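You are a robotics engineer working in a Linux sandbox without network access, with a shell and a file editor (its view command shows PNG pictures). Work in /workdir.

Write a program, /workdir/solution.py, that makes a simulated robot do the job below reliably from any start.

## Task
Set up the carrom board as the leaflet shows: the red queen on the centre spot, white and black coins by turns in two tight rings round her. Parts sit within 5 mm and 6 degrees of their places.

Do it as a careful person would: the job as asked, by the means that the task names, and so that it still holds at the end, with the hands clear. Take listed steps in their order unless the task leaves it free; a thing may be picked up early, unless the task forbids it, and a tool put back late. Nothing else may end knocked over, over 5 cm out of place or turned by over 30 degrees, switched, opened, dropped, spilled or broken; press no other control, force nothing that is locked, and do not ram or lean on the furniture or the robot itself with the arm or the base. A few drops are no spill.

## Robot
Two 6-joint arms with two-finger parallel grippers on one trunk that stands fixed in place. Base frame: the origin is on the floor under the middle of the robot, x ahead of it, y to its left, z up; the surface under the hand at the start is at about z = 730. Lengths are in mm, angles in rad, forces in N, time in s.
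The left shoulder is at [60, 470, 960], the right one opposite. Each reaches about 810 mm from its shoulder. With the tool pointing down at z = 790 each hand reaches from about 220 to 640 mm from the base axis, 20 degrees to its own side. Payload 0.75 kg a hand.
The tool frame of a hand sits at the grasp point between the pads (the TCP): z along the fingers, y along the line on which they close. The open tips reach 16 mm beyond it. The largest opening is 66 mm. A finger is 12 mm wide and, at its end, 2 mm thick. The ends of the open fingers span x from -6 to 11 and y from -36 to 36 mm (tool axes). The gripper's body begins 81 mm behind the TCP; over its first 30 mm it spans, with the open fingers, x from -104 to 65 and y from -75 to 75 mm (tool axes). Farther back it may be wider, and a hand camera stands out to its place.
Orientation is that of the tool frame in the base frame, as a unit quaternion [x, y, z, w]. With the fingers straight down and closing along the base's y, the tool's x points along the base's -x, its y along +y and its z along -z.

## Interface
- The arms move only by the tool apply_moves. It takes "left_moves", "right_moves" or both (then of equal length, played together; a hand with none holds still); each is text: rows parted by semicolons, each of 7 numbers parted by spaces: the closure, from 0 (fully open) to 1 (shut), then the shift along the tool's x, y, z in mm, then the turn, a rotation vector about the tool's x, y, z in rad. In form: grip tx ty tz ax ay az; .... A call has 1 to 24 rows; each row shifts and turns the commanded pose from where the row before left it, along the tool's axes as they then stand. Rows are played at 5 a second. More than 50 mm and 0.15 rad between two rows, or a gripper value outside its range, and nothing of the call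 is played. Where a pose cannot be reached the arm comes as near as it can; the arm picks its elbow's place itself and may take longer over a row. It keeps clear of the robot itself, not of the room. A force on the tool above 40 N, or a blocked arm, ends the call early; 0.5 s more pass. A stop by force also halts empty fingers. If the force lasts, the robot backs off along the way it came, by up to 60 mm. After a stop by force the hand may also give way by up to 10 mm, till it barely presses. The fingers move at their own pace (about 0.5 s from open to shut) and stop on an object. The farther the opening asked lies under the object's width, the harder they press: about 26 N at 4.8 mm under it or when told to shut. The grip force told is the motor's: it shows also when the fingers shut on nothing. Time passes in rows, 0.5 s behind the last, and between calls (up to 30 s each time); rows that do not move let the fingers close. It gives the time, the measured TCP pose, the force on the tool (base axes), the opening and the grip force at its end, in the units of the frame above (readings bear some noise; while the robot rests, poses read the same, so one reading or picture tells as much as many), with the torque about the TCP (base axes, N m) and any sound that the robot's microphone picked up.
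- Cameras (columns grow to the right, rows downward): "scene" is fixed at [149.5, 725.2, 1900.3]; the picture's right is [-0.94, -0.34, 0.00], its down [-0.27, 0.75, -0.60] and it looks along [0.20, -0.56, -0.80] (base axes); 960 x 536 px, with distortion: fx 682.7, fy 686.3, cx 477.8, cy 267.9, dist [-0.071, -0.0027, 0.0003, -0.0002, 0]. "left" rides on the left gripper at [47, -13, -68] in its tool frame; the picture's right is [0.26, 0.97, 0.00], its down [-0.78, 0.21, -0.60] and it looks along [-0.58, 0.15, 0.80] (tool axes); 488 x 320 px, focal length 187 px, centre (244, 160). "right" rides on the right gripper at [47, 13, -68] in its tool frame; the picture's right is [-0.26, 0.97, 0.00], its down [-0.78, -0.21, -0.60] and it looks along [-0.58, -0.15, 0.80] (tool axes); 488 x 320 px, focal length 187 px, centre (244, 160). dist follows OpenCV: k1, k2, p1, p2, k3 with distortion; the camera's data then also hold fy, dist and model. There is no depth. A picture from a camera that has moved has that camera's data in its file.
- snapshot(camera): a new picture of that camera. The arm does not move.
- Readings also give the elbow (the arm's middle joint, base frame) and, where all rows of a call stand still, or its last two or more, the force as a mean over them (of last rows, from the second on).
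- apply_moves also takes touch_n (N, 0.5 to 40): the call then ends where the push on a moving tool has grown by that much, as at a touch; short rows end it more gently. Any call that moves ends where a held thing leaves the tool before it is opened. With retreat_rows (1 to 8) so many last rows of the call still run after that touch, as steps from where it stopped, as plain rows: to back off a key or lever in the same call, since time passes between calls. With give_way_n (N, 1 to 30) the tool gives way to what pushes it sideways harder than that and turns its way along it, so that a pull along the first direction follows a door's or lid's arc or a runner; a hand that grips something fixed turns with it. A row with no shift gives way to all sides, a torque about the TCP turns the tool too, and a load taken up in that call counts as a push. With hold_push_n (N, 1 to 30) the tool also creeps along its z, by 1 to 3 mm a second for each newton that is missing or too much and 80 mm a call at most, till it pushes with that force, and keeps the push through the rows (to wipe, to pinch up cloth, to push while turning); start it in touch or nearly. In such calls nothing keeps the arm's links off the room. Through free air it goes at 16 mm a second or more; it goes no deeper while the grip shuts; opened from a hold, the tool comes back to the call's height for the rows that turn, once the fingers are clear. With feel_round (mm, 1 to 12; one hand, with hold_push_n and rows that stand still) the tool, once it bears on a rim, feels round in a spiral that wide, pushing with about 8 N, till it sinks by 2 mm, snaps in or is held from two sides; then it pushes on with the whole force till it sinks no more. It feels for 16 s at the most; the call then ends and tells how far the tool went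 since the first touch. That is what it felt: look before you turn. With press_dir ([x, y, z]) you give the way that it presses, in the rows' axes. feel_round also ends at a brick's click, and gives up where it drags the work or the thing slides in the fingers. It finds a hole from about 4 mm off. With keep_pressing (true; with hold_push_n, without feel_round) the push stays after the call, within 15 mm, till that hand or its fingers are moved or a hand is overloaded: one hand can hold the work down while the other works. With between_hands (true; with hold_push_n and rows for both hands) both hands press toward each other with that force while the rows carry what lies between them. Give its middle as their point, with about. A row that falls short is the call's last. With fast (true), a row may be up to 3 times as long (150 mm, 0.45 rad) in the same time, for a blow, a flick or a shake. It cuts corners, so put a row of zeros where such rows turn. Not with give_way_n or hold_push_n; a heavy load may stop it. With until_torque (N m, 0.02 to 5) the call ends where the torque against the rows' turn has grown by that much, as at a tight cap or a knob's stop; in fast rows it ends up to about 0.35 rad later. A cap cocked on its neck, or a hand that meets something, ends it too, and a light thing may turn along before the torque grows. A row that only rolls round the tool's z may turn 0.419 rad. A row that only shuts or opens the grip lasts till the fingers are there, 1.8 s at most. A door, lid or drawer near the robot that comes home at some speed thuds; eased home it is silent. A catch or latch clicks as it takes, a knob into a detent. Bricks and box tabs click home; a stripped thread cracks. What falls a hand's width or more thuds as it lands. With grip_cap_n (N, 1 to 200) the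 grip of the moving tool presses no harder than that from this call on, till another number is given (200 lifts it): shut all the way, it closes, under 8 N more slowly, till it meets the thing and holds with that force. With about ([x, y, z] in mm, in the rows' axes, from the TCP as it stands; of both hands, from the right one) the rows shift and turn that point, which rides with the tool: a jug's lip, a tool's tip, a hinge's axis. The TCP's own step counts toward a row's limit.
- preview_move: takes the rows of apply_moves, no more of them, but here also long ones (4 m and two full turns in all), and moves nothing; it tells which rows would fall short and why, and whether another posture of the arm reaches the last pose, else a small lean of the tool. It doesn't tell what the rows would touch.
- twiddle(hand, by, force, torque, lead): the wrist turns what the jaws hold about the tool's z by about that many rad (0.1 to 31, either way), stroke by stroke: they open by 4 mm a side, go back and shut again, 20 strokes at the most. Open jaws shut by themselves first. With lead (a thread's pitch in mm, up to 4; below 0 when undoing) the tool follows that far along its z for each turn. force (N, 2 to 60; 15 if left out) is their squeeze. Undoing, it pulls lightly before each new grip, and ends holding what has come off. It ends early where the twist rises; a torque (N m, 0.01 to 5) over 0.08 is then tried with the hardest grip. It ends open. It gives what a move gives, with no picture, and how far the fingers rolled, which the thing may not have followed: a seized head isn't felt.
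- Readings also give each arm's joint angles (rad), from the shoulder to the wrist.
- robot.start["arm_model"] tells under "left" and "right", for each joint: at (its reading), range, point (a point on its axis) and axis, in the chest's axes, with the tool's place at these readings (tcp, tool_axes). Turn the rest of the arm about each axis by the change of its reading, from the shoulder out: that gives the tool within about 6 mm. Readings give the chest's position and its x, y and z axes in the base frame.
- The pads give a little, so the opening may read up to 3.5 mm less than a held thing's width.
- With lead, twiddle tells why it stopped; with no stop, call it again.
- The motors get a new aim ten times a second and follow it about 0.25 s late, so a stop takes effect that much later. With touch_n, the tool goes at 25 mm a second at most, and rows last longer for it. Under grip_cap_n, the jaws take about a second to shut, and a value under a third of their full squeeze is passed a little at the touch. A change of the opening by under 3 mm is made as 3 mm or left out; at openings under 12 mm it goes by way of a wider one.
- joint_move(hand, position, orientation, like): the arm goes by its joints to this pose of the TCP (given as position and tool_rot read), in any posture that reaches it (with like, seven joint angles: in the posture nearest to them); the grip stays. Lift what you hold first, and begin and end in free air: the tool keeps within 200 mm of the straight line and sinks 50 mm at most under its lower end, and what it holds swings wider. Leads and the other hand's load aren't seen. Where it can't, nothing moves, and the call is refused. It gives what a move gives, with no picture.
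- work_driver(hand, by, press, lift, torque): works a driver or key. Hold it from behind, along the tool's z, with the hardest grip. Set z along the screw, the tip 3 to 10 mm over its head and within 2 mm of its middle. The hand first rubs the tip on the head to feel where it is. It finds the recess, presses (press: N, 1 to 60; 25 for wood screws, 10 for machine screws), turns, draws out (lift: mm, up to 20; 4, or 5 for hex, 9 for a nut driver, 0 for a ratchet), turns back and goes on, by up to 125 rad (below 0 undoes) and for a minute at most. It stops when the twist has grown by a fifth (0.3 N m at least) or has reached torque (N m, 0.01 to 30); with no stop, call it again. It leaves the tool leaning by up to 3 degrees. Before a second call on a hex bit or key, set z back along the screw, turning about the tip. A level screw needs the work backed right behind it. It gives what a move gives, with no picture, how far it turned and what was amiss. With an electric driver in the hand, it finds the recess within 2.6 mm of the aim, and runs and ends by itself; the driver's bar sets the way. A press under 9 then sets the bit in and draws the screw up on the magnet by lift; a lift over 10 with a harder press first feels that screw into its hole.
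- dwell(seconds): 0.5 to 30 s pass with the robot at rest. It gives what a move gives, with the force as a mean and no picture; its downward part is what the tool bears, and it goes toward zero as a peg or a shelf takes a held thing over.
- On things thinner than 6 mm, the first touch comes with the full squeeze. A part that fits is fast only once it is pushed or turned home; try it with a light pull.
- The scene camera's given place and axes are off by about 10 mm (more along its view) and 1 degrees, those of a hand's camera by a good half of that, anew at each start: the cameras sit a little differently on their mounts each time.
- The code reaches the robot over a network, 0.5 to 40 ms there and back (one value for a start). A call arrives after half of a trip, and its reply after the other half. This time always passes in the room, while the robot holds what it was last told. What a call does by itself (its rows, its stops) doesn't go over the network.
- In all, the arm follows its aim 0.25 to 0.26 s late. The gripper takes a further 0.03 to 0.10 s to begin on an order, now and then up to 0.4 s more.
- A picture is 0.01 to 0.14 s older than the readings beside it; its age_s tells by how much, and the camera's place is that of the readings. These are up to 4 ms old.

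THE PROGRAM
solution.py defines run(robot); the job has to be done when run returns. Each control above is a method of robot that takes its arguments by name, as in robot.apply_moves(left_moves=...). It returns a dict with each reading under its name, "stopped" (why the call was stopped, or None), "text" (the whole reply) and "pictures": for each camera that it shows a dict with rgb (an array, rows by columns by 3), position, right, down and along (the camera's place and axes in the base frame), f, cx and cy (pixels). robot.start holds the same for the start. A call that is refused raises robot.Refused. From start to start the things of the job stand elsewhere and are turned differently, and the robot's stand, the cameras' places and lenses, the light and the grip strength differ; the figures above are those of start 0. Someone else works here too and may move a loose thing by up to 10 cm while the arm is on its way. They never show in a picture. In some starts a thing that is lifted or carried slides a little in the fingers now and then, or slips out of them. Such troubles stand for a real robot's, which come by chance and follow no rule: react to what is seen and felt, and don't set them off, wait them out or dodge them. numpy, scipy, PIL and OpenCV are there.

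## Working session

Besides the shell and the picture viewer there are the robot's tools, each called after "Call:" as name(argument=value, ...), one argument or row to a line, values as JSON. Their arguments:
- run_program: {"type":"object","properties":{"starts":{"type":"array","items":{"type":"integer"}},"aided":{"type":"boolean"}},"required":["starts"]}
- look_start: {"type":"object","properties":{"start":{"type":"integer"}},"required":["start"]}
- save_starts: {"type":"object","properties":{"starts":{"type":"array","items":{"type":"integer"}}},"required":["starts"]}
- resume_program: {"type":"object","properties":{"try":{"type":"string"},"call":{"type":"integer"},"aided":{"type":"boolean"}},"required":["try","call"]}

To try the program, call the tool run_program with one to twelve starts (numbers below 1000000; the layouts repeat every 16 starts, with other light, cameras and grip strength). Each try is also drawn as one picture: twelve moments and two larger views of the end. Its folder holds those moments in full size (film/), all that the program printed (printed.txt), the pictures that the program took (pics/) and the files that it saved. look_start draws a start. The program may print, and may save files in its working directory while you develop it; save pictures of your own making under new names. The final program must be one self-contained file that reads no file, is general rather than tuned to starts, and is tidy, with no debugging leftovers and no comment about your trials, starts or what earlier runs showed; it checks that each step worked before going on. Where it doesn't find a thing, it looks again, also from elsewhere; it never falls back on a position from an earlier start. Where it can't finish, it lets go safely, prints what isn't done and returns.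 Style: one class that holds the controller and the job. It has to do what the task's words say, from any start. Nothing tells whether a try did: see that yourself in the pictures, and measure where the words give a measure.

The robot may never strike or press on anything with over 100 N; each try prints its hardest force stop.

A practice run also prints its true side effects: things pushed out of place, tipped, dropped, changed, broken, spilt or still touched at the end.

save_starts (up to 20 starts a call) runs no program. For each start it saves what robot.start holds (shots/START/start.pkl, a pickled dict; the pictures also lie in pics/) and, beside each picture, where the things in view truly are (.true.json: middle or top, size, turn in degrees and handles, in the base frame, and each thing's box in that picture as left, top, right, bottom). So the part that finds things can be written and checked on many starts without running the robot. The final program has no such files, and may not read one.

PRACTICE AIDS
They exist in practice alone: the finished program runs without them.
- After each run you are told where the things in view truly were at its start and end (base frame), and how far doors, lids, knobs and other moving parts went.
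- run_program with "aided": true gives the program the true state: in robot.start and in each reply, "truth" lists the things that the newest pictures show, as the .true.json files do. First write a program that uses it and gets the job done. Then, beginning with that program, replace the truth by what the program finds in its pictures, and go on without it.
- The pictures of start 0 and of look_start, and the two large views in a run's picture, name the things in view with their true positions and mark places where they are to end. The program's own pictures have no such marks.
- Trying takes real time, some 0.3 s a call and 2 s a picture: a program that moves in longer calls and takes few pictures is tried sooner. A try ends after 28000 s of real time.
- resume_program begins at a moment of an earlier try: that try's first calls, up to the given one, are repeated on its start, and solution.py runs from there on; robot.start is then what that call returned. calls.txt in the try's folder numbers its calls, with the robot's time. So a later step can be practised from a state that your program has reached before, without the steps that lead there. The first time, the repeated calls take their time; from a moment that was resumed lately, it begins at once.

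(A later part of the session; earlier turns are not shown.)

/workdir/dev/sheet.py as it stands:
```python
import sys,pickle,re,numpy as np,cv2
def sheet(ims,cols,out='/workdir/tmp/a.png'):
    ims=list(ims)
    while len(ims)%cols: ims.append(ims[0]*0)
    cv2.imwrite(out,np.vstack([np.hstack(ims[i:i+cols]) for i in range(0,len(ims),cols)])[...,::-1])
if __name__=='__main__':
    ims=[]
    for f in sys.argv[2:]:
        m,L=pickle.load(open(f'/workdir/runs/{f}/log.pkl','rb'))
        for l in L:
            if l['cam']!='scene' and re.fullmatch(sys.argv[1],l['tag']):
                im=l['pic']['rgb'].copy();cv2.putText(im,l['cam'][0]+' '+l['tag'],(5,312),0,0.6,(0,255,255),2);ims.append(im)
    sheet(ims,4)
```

View /workdir/tmp/a.png

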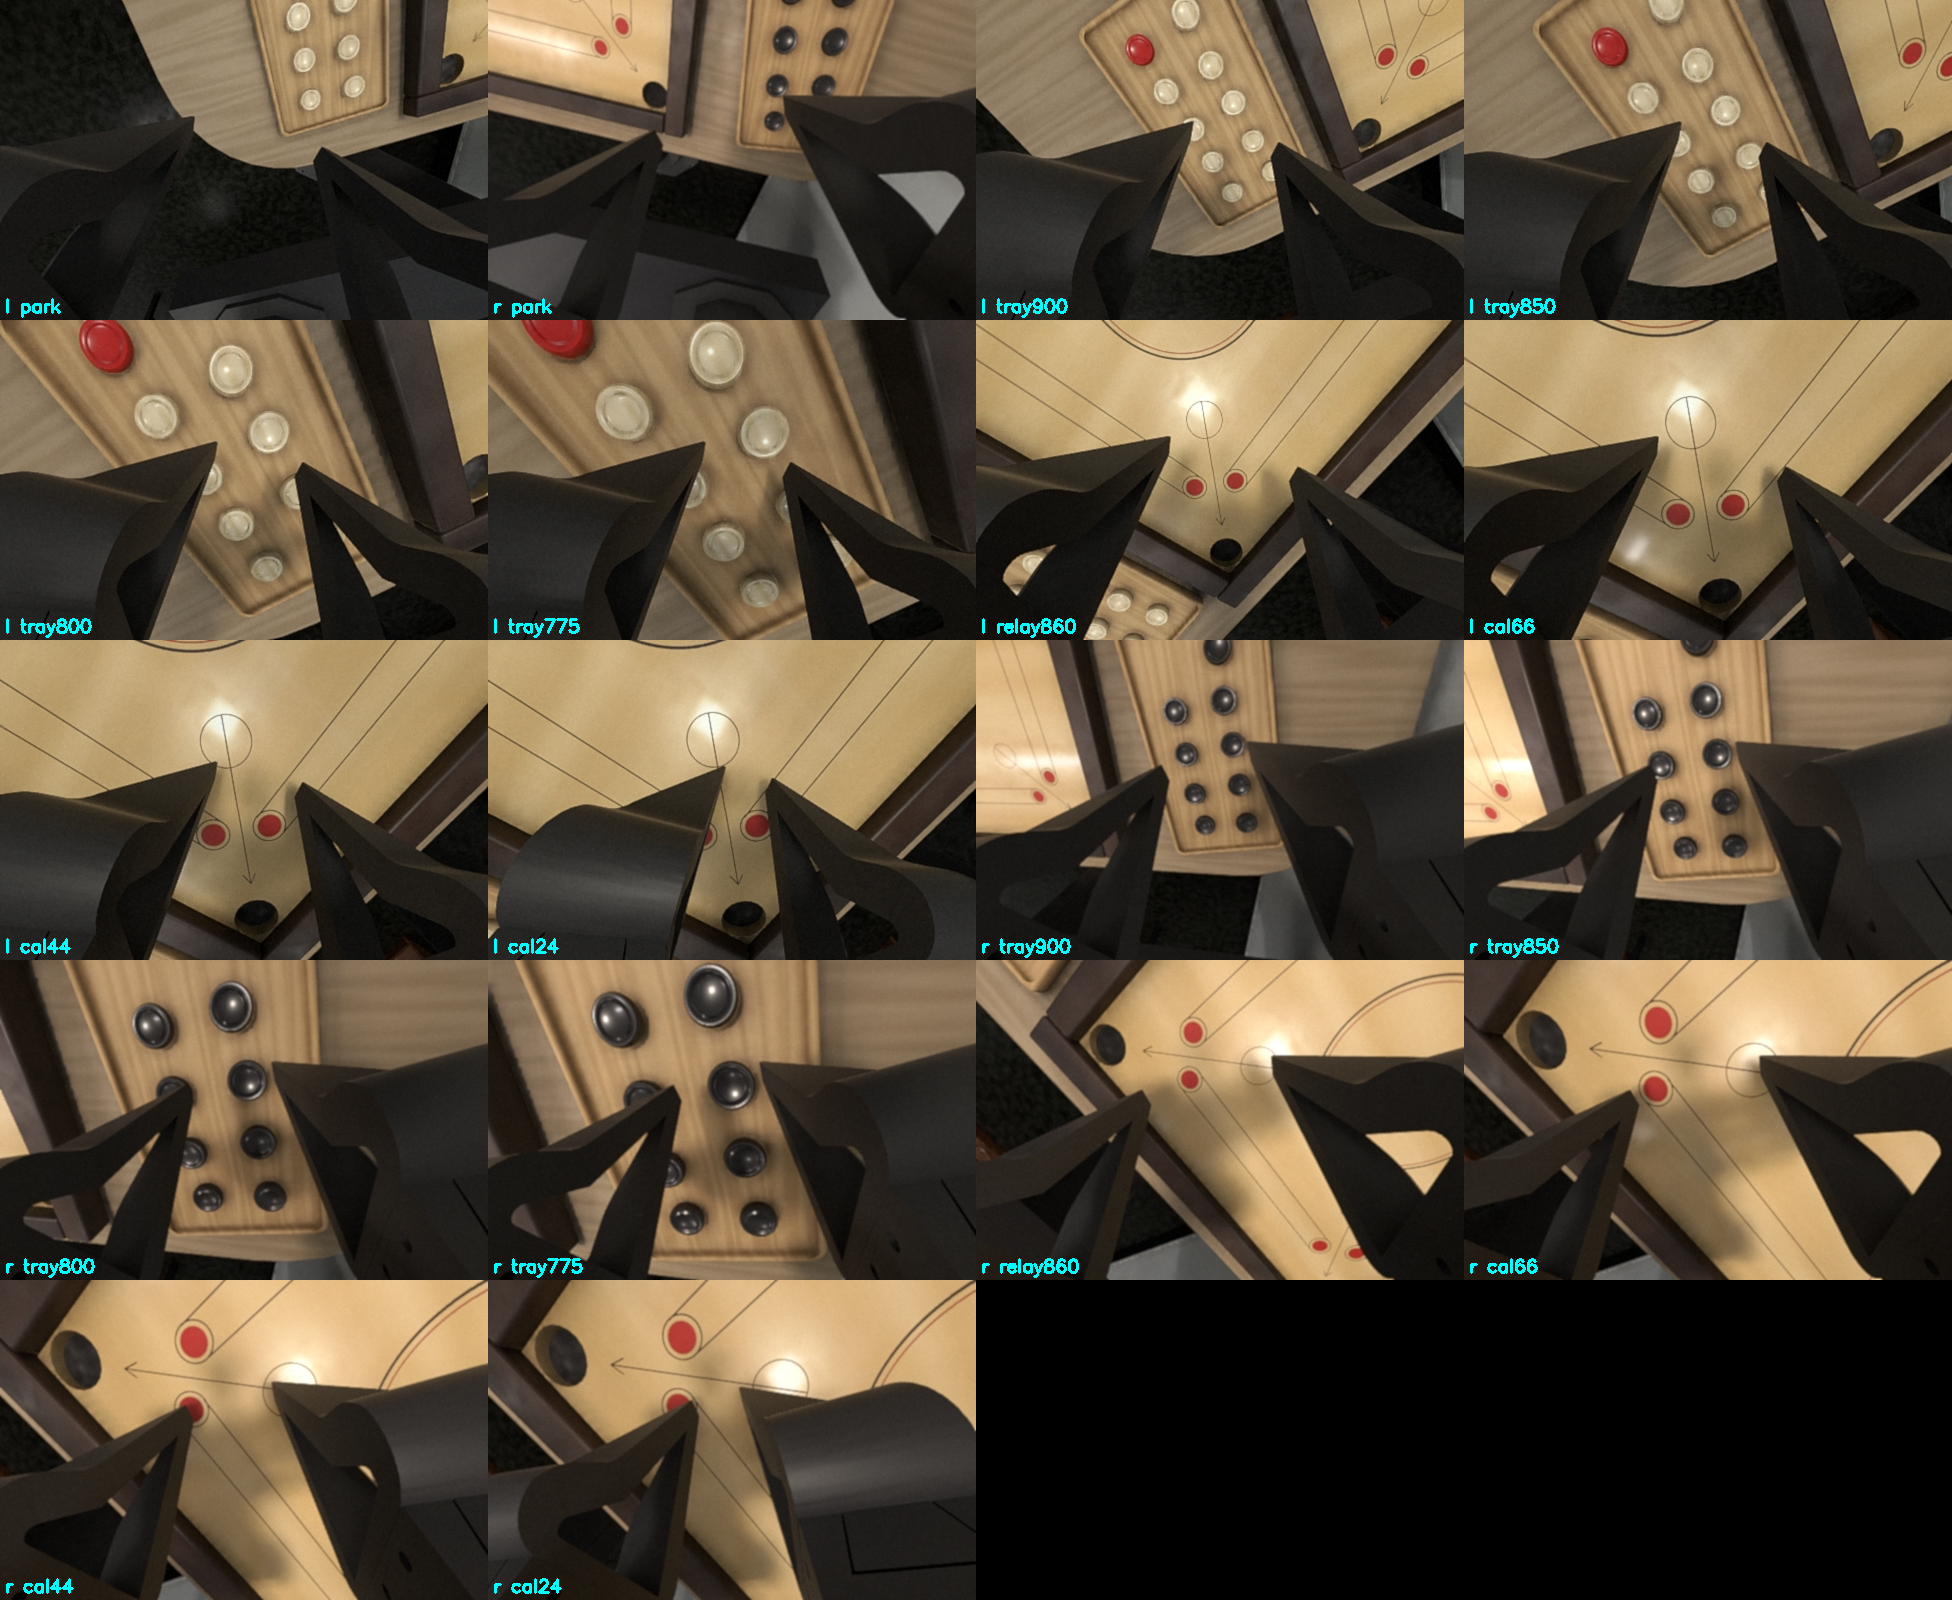

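```bash
cd /workdir/dev; python3 t9.py | head -8; cat e4.py; cat t10.py; python3 t10.py | head -60; python3 t8.py | head -24
```

```text
few park 74
few tray900 55
few tray850 47
C from q [ 46.89  14.2  -67.45] [0.32 0.28 0.27]
C from pose [ 46.93  14.24 -67.31] [0.2  0.15 0.16]
q [ 0.88  1.37 -1.58 -2.87  0.32  1.91  0.54 -0.95  0.09] [ 1.36  0.52  0.24 -2.78] rms [0.39 0.38 0.53 0.25 0.29 0.18]
pose [ 0.87  1.45 -1.64 -2.8   0.32  1.84  0.51 -0.97  0.09] [ 1.36  0.48  0.2  -3.05] rms [0.29 0.32 0.51 0.29 0.3  0.18]
cam [ 0.86  1.39 -1.62 -2.75  0.36  1.79  0.47 -0.98  0.09] [ 1.34  0.45  0.09 -2.56] rms [0.37 0.25 0.49 0.21 0.33 0.12]
def run(robot):
    c=C(robot);S={'left':-1,'right':1};rng=np.random.default_rng(1);out=[]
    def P(h,p,tilt,d=0.35):
        az=np.arctan2(p[1]-SH[h][1],p[0]-60)
        return pose(p,orient(az+S[h]*d,np.radians(tilt),np.pi))
    def qof(h,T): return ik(c.m[h],T,[0.3,0.3,1.5,0.2,1.0,2.6])
    for h in SH:
        T=P(h,[420,-S[h]*400,950],15);c.jm(h,T,qof(h,T))
    for h in SH:
        for k in range(24):
            r=rng.uniform(340,730);a=rng.uniform(0,0.7)*S[h]
            tilt=max(rng.uniform(10,28),np.degrees(np.arcsin(max(0,r-585)/200)))
            T=P(h,SH[h]+[r*np.cos(a),r*np.sin(a),rng.uniform(-115,-90)],tilt);q=qof(h,T)
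            c.go(h,T,step=45)
            for i in range(2):
                d=rng.choice([-1,1],6)*[.02,.06,.04,.04,.04,.04] if i==0 else -d
                if i==0: d[1]=-.07
                q0=c.q(h);q=q+d
                c.go(h,fk(c.m[h],q),step=15,rest=1)
                out.append((h,q.copy(),q0,c.q(h),d.copy(),fk(c.m[h],c.q(h),True)[1][2]))
        c.go(h,P(h,[420,-S[h]*400,950],15))
    pickle.dump(out,open('fr.pkl','wb'))
from loc import *
import base
np.set_printoptions(precision=1,suppress=True,linewidth=200)
m=load(1)[0]['arm_model']
for run in('006_start1','006_start9'):
    D=pickle.load(open(f'../runs/{run}/fr.pkl','rb'))
    for h in('left','right'):
        R=[d for d in D if d[0]==h]
        qc,q0,q,d,g=[np.array([r[i] for r in R]) for i in range(1,6)]
        print(run,h,'elbow min',np.sort(q[:,2])[:8]*1000)
        for j in range(6):
            off=(qc-q)[:,j]*1000;mv=(q-q0)[:,j];ok=(np.abs(mv)>0.012)&(np.abs(off)<100);s=np.sign(mv)
            G=-g[:,j]/500*np.sign(-g[:,j].mean()) if j in(1,2) else 0*s
            A=np.c_[s*0+1,G,s,s*G][ok]
            x=least_squares(lambda x:A@x-off[ok],np.zeros(4),loss='soft_l1',f_scale=4).x
            e=off[ok]-A@x
            print('  j',j,ok.sum(),x,'rms+ %.1f rms- %.1f'%(e[s[ok]>0].std(),e[s[ok]<0].std()),'mean+ %.1f mean- %.1f'%(off[ok&(s>0)].mean(),off[ok&(s<0)].mean()),'g',g[:,j].mean().round())
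for p,tilt in(([641.5,96.8,892],0),([712,153.2,918.7],0)):
    print(np.hypot(p[0]-60,p[1]-470))
D=pickle.load(open(f'../runs/006_start1/fr.pkl','rb'))
for i,r in enumerate(D[:48]):
    if np.abs(r[1]-r[3]).max()>0.09: print(i,r[1]*1000,r[2]*1000,r[3]*1000)
006_start1 left elbow min [511. 517. 545. 562. 569. 569. 572. 574.]
  j 0 35 [-9.2  0.2  1.3  0. ] rms+ 11.0 rms- 11.0 mean+ -8.3 mean- -13.6 g 0.0
  j 1 36 [-47.4  -2.5 -12.8  14.9] rms+ 31.5 rms- 24.3 mean+ -35.6 mean- -62.7 g -531.0
  j 2 43 [ -2.5 -14.3  35.7 -44.2] rms+ 15.6 rms- 16.2 mean+ -7.2 mean- -19.9 g -324.0
  j 3 48 [13.3 -0.5  3.   0. ] rms+ 13.6 rms- 16.2 mean+ 16.9 mean- 11.9 g 23.0
  j 4 48 [19.2  1.   3.7  0. ] rms+ 21.2 rms- 23.2 mean+ 24.1 mean- 18.9 g -60.0
  j 5 48 [-11.7   0.    0.6   0. ] rms+ 21.9 rms- 20.0 mean+ -16.0 mean- -17.6 g 0.0
006_start1 right elbow min [517. 527. 545. 559. 559. 567. 572. 583.]
  j 0 42 [-3.1  2.   2.3  0. ] rms+ 2.6 rms- 2.2 mean+ -0.6 mean- -5.4 g 0.0
  j 1 46 [-10.5 -17.7   8.7  11. ] rms+ 4.1 rms- 4.0 mean+ -8.6 mean- -48.9 g -530.0
  j 2 48 [ 16.8 -40.8  19.2 -23.2] rms+ 4.6 rms- 9.0 mean+ -5.0 mean- -15.3 g -332.0
  j 3 48 [2.8 3.8 3.3 0. ] rms+ 5.2 rms- 5.0 mean+ 6.3 mean- -0.5 g 26.0
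  j 4 47 [-1.8  2.   3.4  0. ] rms+ 4.7 rms- 5.2 mean+ 1.9 mean- -4.9 g -64.0
  j 5 48 [0.7 0.  3.2 0. ] rms+ 5.3 rms- 6.0 mean+ 4.0 mean- -3.0 g 0.0
006_start9 left elbow min [515. 538. 557. 560. 564. 564. 574. 583.]
  j 0 47 [-0.3  0.   2.3  0. ] rms+ 2.2 rms- 2.1 mean+ 2.0 mean- -2.4 g 0.0
  j 1 48 [ -2.9 -20.1   8.6  10.4] rms+ 2.9 rms- 3.3 mean+ -4.5 mean- -44.0 g -532.0
  j 2 43 [ 17.3 -39.6  21.8 -21.9] rms+ 5.6 rms- 7.2 mean+ -0.5 mean- -16.3 g -330.0
  j 3 48 [0.4 1.1 2.5 0. ] rms+ 4.1 rms- 3.8 mean+ 3.0 mean- -2.4 g 25.0
  j 4 48 [0.6 0.  2.6 0. ] rms+ 4.9 rms- 5.2 mean+ 3.3 mean- -2.2 g -61.0
  j 5 48 [1.4 0.  3.5 0. ] rms+ 5.7 rms- 5.4 mean+ 4.5 mean- -1.4 g 0.0
006_start9 right elbow min [508. 532. 532. 541. 553. 555. 559. 562.]
  j 0 43 [-0.9  0.   2.7  0. ] rms+ 1.5 rms- 2.1 mean+ 1.8 mean- -3.7 g 0.0
  j 1 46 [  5.2 -28.2   7.5  10.3] rms+ 3.1 rms- 3.1 mean+ -6.2 mean- -42.5 g -532.0
  j 2 46 [-7.3  5.   3.2  3.2] rms+ 6.8 rms- 5.5 mean+ 0.9 mean- -9.1 g -334.0
  j 3 48 [ 2.3 -1.2  1.3  0. ] rms+ 3.9 rms- 3.9 mean+ 3.8 mean- 0.8 g 27.0
  j 4 47 [-3.6  0.   4.4  0. ] rms+ 5.5 rms- 5.2 mean+ 0.7 mean- -7.9 g -66.0
  j 5 48 [-3.  -0.1  2.4  0. ] rms+ 5.2 rms- 4.5 mean+ -0.6 mean- -5.4 g -0.0
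690.956214242263
724.8905020760033
26 [ 265.3  208.6 1991.9   56.6  708.7 2733.4] [ 265.  375. 1957.   66.  707. 2744.] [ 288.  300. 2004.   28.  665. 2782.]
28 [ 466.9  335.1 1732.2  295.2  588.1 2588.7] [ 461.  461. 1798.  234.  588. 2576.] [ 485.  436. 1749.  265.  553. 2620.]
30 [ 323.1  323.  1662.3   80.5  789.8 2641.8] [ 365.  464. 1721.  101.  792. 2712.] [ 347.  415. 1686.   52.  763. 2686.]
32 [ 442.8  222.5 1956.6  286.5  472.1 2501.6] [ 483.  401. 1983.  284.  480. 2519.] [ 471.  325. 1972.  246.  435. 2557.]
34 [ 364.1  383.6 1638.   258.   665.4 2476.1] [ 368.  506. 1707.  272.  578. 2543.] [ 382.  480. 1662.  230.  625. 2512.]
38 [ 485.2  834.1  894.1  225.8  966.6 2712.8] [ 511.  969.  859.  168.  984. 2691.] [ 501.  942.  888.  202.  944. 2731.]
40 [ 311.4   88.4 2122.9  205.5  643.  2574.2] [ 319.  262. 2155.  133.  562. 2662.] [ 333.  185. 2142.  169.  600. 2623.]
42 [ 315.9  966.8  574.9   66.2 1352.  2785. ] [ 347. 1061.  614.   84. 1253. 2759.] [ 333. 1065.  597.   44. 1321. 2800.]
44 [ 487.4  124.2 2038.7  187.1  697.1 2597.8] [ 489.  314. 2059.  117.  621. 2684.] [ 511.  225. 2056.  166.  649. 2635.]
46 [ 379.7 1057.2  502.8  355.5  855.8 2578.1] [ 375. 1183.  572.  374.  775. 2548.] [ 382. 1176.  545.  353.  803. 2571.]
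47 [ 359.7 1127.2  542.8  395.5  815.8 2538.1] [ 382. 1176.  545.  353.  803. 2571.] [ 365. 1223.  583.  387.  761. 2538.]
005_start6 left [ 46.74 -12.77 -68.28] [ 25.5  96.7   0.1 -77.5  20.5 -59.7 -57.8  15.1  80.2] 
   [-1.2  -7.39  0.56  0.54] -0.569330403103631 [ 0.22 -1.23  0.05 -0.03  0.25 -0.25  0.02 -0.44 -0.72  2.51  0.19 -0.56] [65.9, 65.9, 43.9, 43.9, 24.1, 24.1]
005_start6 right [ 46.6   11.74 -67.37] [-25.7  96.6   0.1 -77.6 -20.6 -59.6 -57.6 -15.4  80.3] 
   [-9.67  5.52 -0.81 -1.46] 2.016685168294566 [ 4.13  2.06 -0.21 -0.98 -7.47 -4.9   0.96  0.65  3.12  1.96 -0.54  1.2 ] [65.9, 65.9, 43.9, 43.9, 24.1, 24.1]
005_start1 left [ 48.46 -11.92 -67.75] [ 25.6  96.7   0.1 -77.6  20.5 -59.6 -57.7  15.2  80.3] 
   [-6.33 -3.68 -3.33  0.43] -1.1160695024836254 [-0.09 -0.53 -0.14 -0.21  0.17 -0.3   0.01 -0.34 -0.18  1.25  0.23  0.12] [66.0, 66.0, 43.9, 43.9, 24.1, 24.1]
005_start1 right [ 46.88  14.17 -67.29] [-25.6  96.7  -0.1 -77.6 -20.6 -59.7 -57.7 -15.2  80.3] 
   [-9.43  1.58 -3.77 -0.29] -0.14818284193748316 [-0.13  0.01 -0.19 -0.47 -0.07  0.22 -0.16  0.14  0.08 -0.63  0.46  0.74] [66.0, 66.0, 43.9, 43.9, 24.1, 24.1]
5 true tilt 2.5 y slope 1.1 TCP z 17.45 corners [np.float64(0.98), np.float64(1.56), np.float64(1.37), np.float64(1.96)]
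15 true tilt 12.6 y slope 0.9 TCP z 18.16 corners [np.float64(1.22), np.float64(1.69), np.float64(3.4), np.float64(3.87)]
25 true tilt 22.8 y slope 0.2 TCP z 18.16 corners [np.float64(1.41), np.float64(1.53), np.float64(5.3), np.float64(5.41)]
33 true tilt 31.0 y slope -0.3 TCP z 17.83 corners [np.float64(1.63), np.float64(1.45), np.float64(6.78), np.float64(6.6)]
40 true tilt 38.3 y slope -0.5 TCP z 17.21 corners [np.float64(1.68), np.float64(1.43), np.float64(7.88), np.float64(7.63)]
[-6.9  18.97  2.08] [ 0.01 -0.02  0.01  0.   -0.  ]
[-6.16 16.98] [-0.05  0.02  0.06  0.02 -0.06]
004_start1 right jm [-2.27  0.35  0.54] [-2.87 -1.94 -4.07] 614 786
004_start1 right start [-2.12  0.4   0.82] [-3.73 -1.62 -3.91] 417 629
004_start1 right j0 [-2.13  0.4   0.84] [-3.7  -1.2  -4.06] 398 605
005_start1 left relay860 [-1.71  1.46  3.44] [10.59 10.92  1.87] 248 268
005_start1 left cal66 [-1.67  1.36  3.69] [11.7  11.29  2.48] 161 183
005_start1 right relay860 [-2.39 -0.53  0.23] [-0.73 -3.37 -3.83] 344 582
005_start1 right cal66 [-2.28 -0.51  0.54] [-1.54 -3.06 -3.61] 215 373
005_start6 left relay860 [ 1.04 -2.4  -0.03] [ 6.21 -6.2  -3.37] 268 285
005_start6 left cal66 [ 0.98 -2.33 -0.24] [ 6.   -6.39 -2.98] 187 208
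```

```bash
cd /workdir; ls runs/005_start1 runs/005_start1/pics | head -30; du -sh runs/*; head -8 runs/005_start1/calls.txt | cut -c1-250; python3 -c "import cv2,scipy,numpy,sys;print(cv2.__version__,scipy.__version__,numpy.__version__,sys.version)"; cat dev/t11.py | head -40
```

```text
runs/005_start1:
calls.txt
film
film.png
log.pkl
pics
printed.txt
solution.py

runs/005_start1/pics:
000_left.json
000_left.png
000_right.json
000_right.png
000_scene.json
000_scene.png
002_left.json
002_left.png
005_right.json
005_right.png
006_scene.json
006_scene.png
008_left.json
008_left.png
010_left.json
010_left.png
012_left.json
012_left.png
014_left.json
014_left.png
1.1M	runs/002_start1
19M	runs/003_start1
117M	runs/004_start1
82M	runs/005_start1
20M	runs/005_start6
4.9M	runs/006_start1
5.0M	runs/006_start9
1 4.3 s joint_move
2 4.3 s snapshot
3 6.5 s joint_move
4 6.5 s snapshot
5 6.6 s snapshot
6 8.1 s apply_moves
7 8.2 s snapshot
8 9.1 s apply_moves
4.12.0 1.16.1 2.3.5 3.13.15 (main, Aug  5 2026, 12:25:43) [GCC 15.3.0]
from loc import *
from sheet import sheet
from scipy.optimize import minimize
m,L=pickle.load(open('../runs/003_start1/log.pkl','rb')) if 0 else (None,None)
L=pickle.load(open('../runs/003_start1/log.pkl','rb'))
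C=pose([46.88-9.43,14.17+1.58,-67.29-3.77],np.array([[-25.6,96.7,-.1],[-77.6,-20.6,-59.7],[-57.7,-15.2,80.3]]).T/100)
D=[(r['pictures'][cam],last['right_grip_width']) for tag,cam,r,last,cmd in L if tag in('z790t15','g0.3','g0.55','g1.0')]
def mask(p,w,parts):
    M=np.zeros((320,488),np.uint8)
    for s in(1,-1):
        for H in parts:
            P=np.array(H,float);P[:,1]=s*(P[:,1]+w/2)
            cv2.fillConvexPoly(M,cv2.convexHull(np.clip(prj(p,C,P),-3000,3000).round().astype(np.int32)),1)
    return M
def box(x0,x1,y0,y1,z): return [(x,y,z) for x in(x0,x1) for y in(y0,y1)]
parts=[box(-6,5.5,0,1,16.5)+box(-14,14,0,22,-30)+box(-20,12,0,34,-62),box(-14,18,0,30,-38)+box(-14,20,0,40,-62)]
ims=[]
for p,w in D:
    im=(255*(p['rgb']/255.)**0.5).astype(np.uint8)
    for k,H in enumerate(parts):
        cv2.drawContours(im,cv2.findContours(mask(p,w,[H]),cv2.RETR_LIST,1)[0],-1,(0,255,255*k),1)
    ims.append(im)
sheet(ims,2)
```

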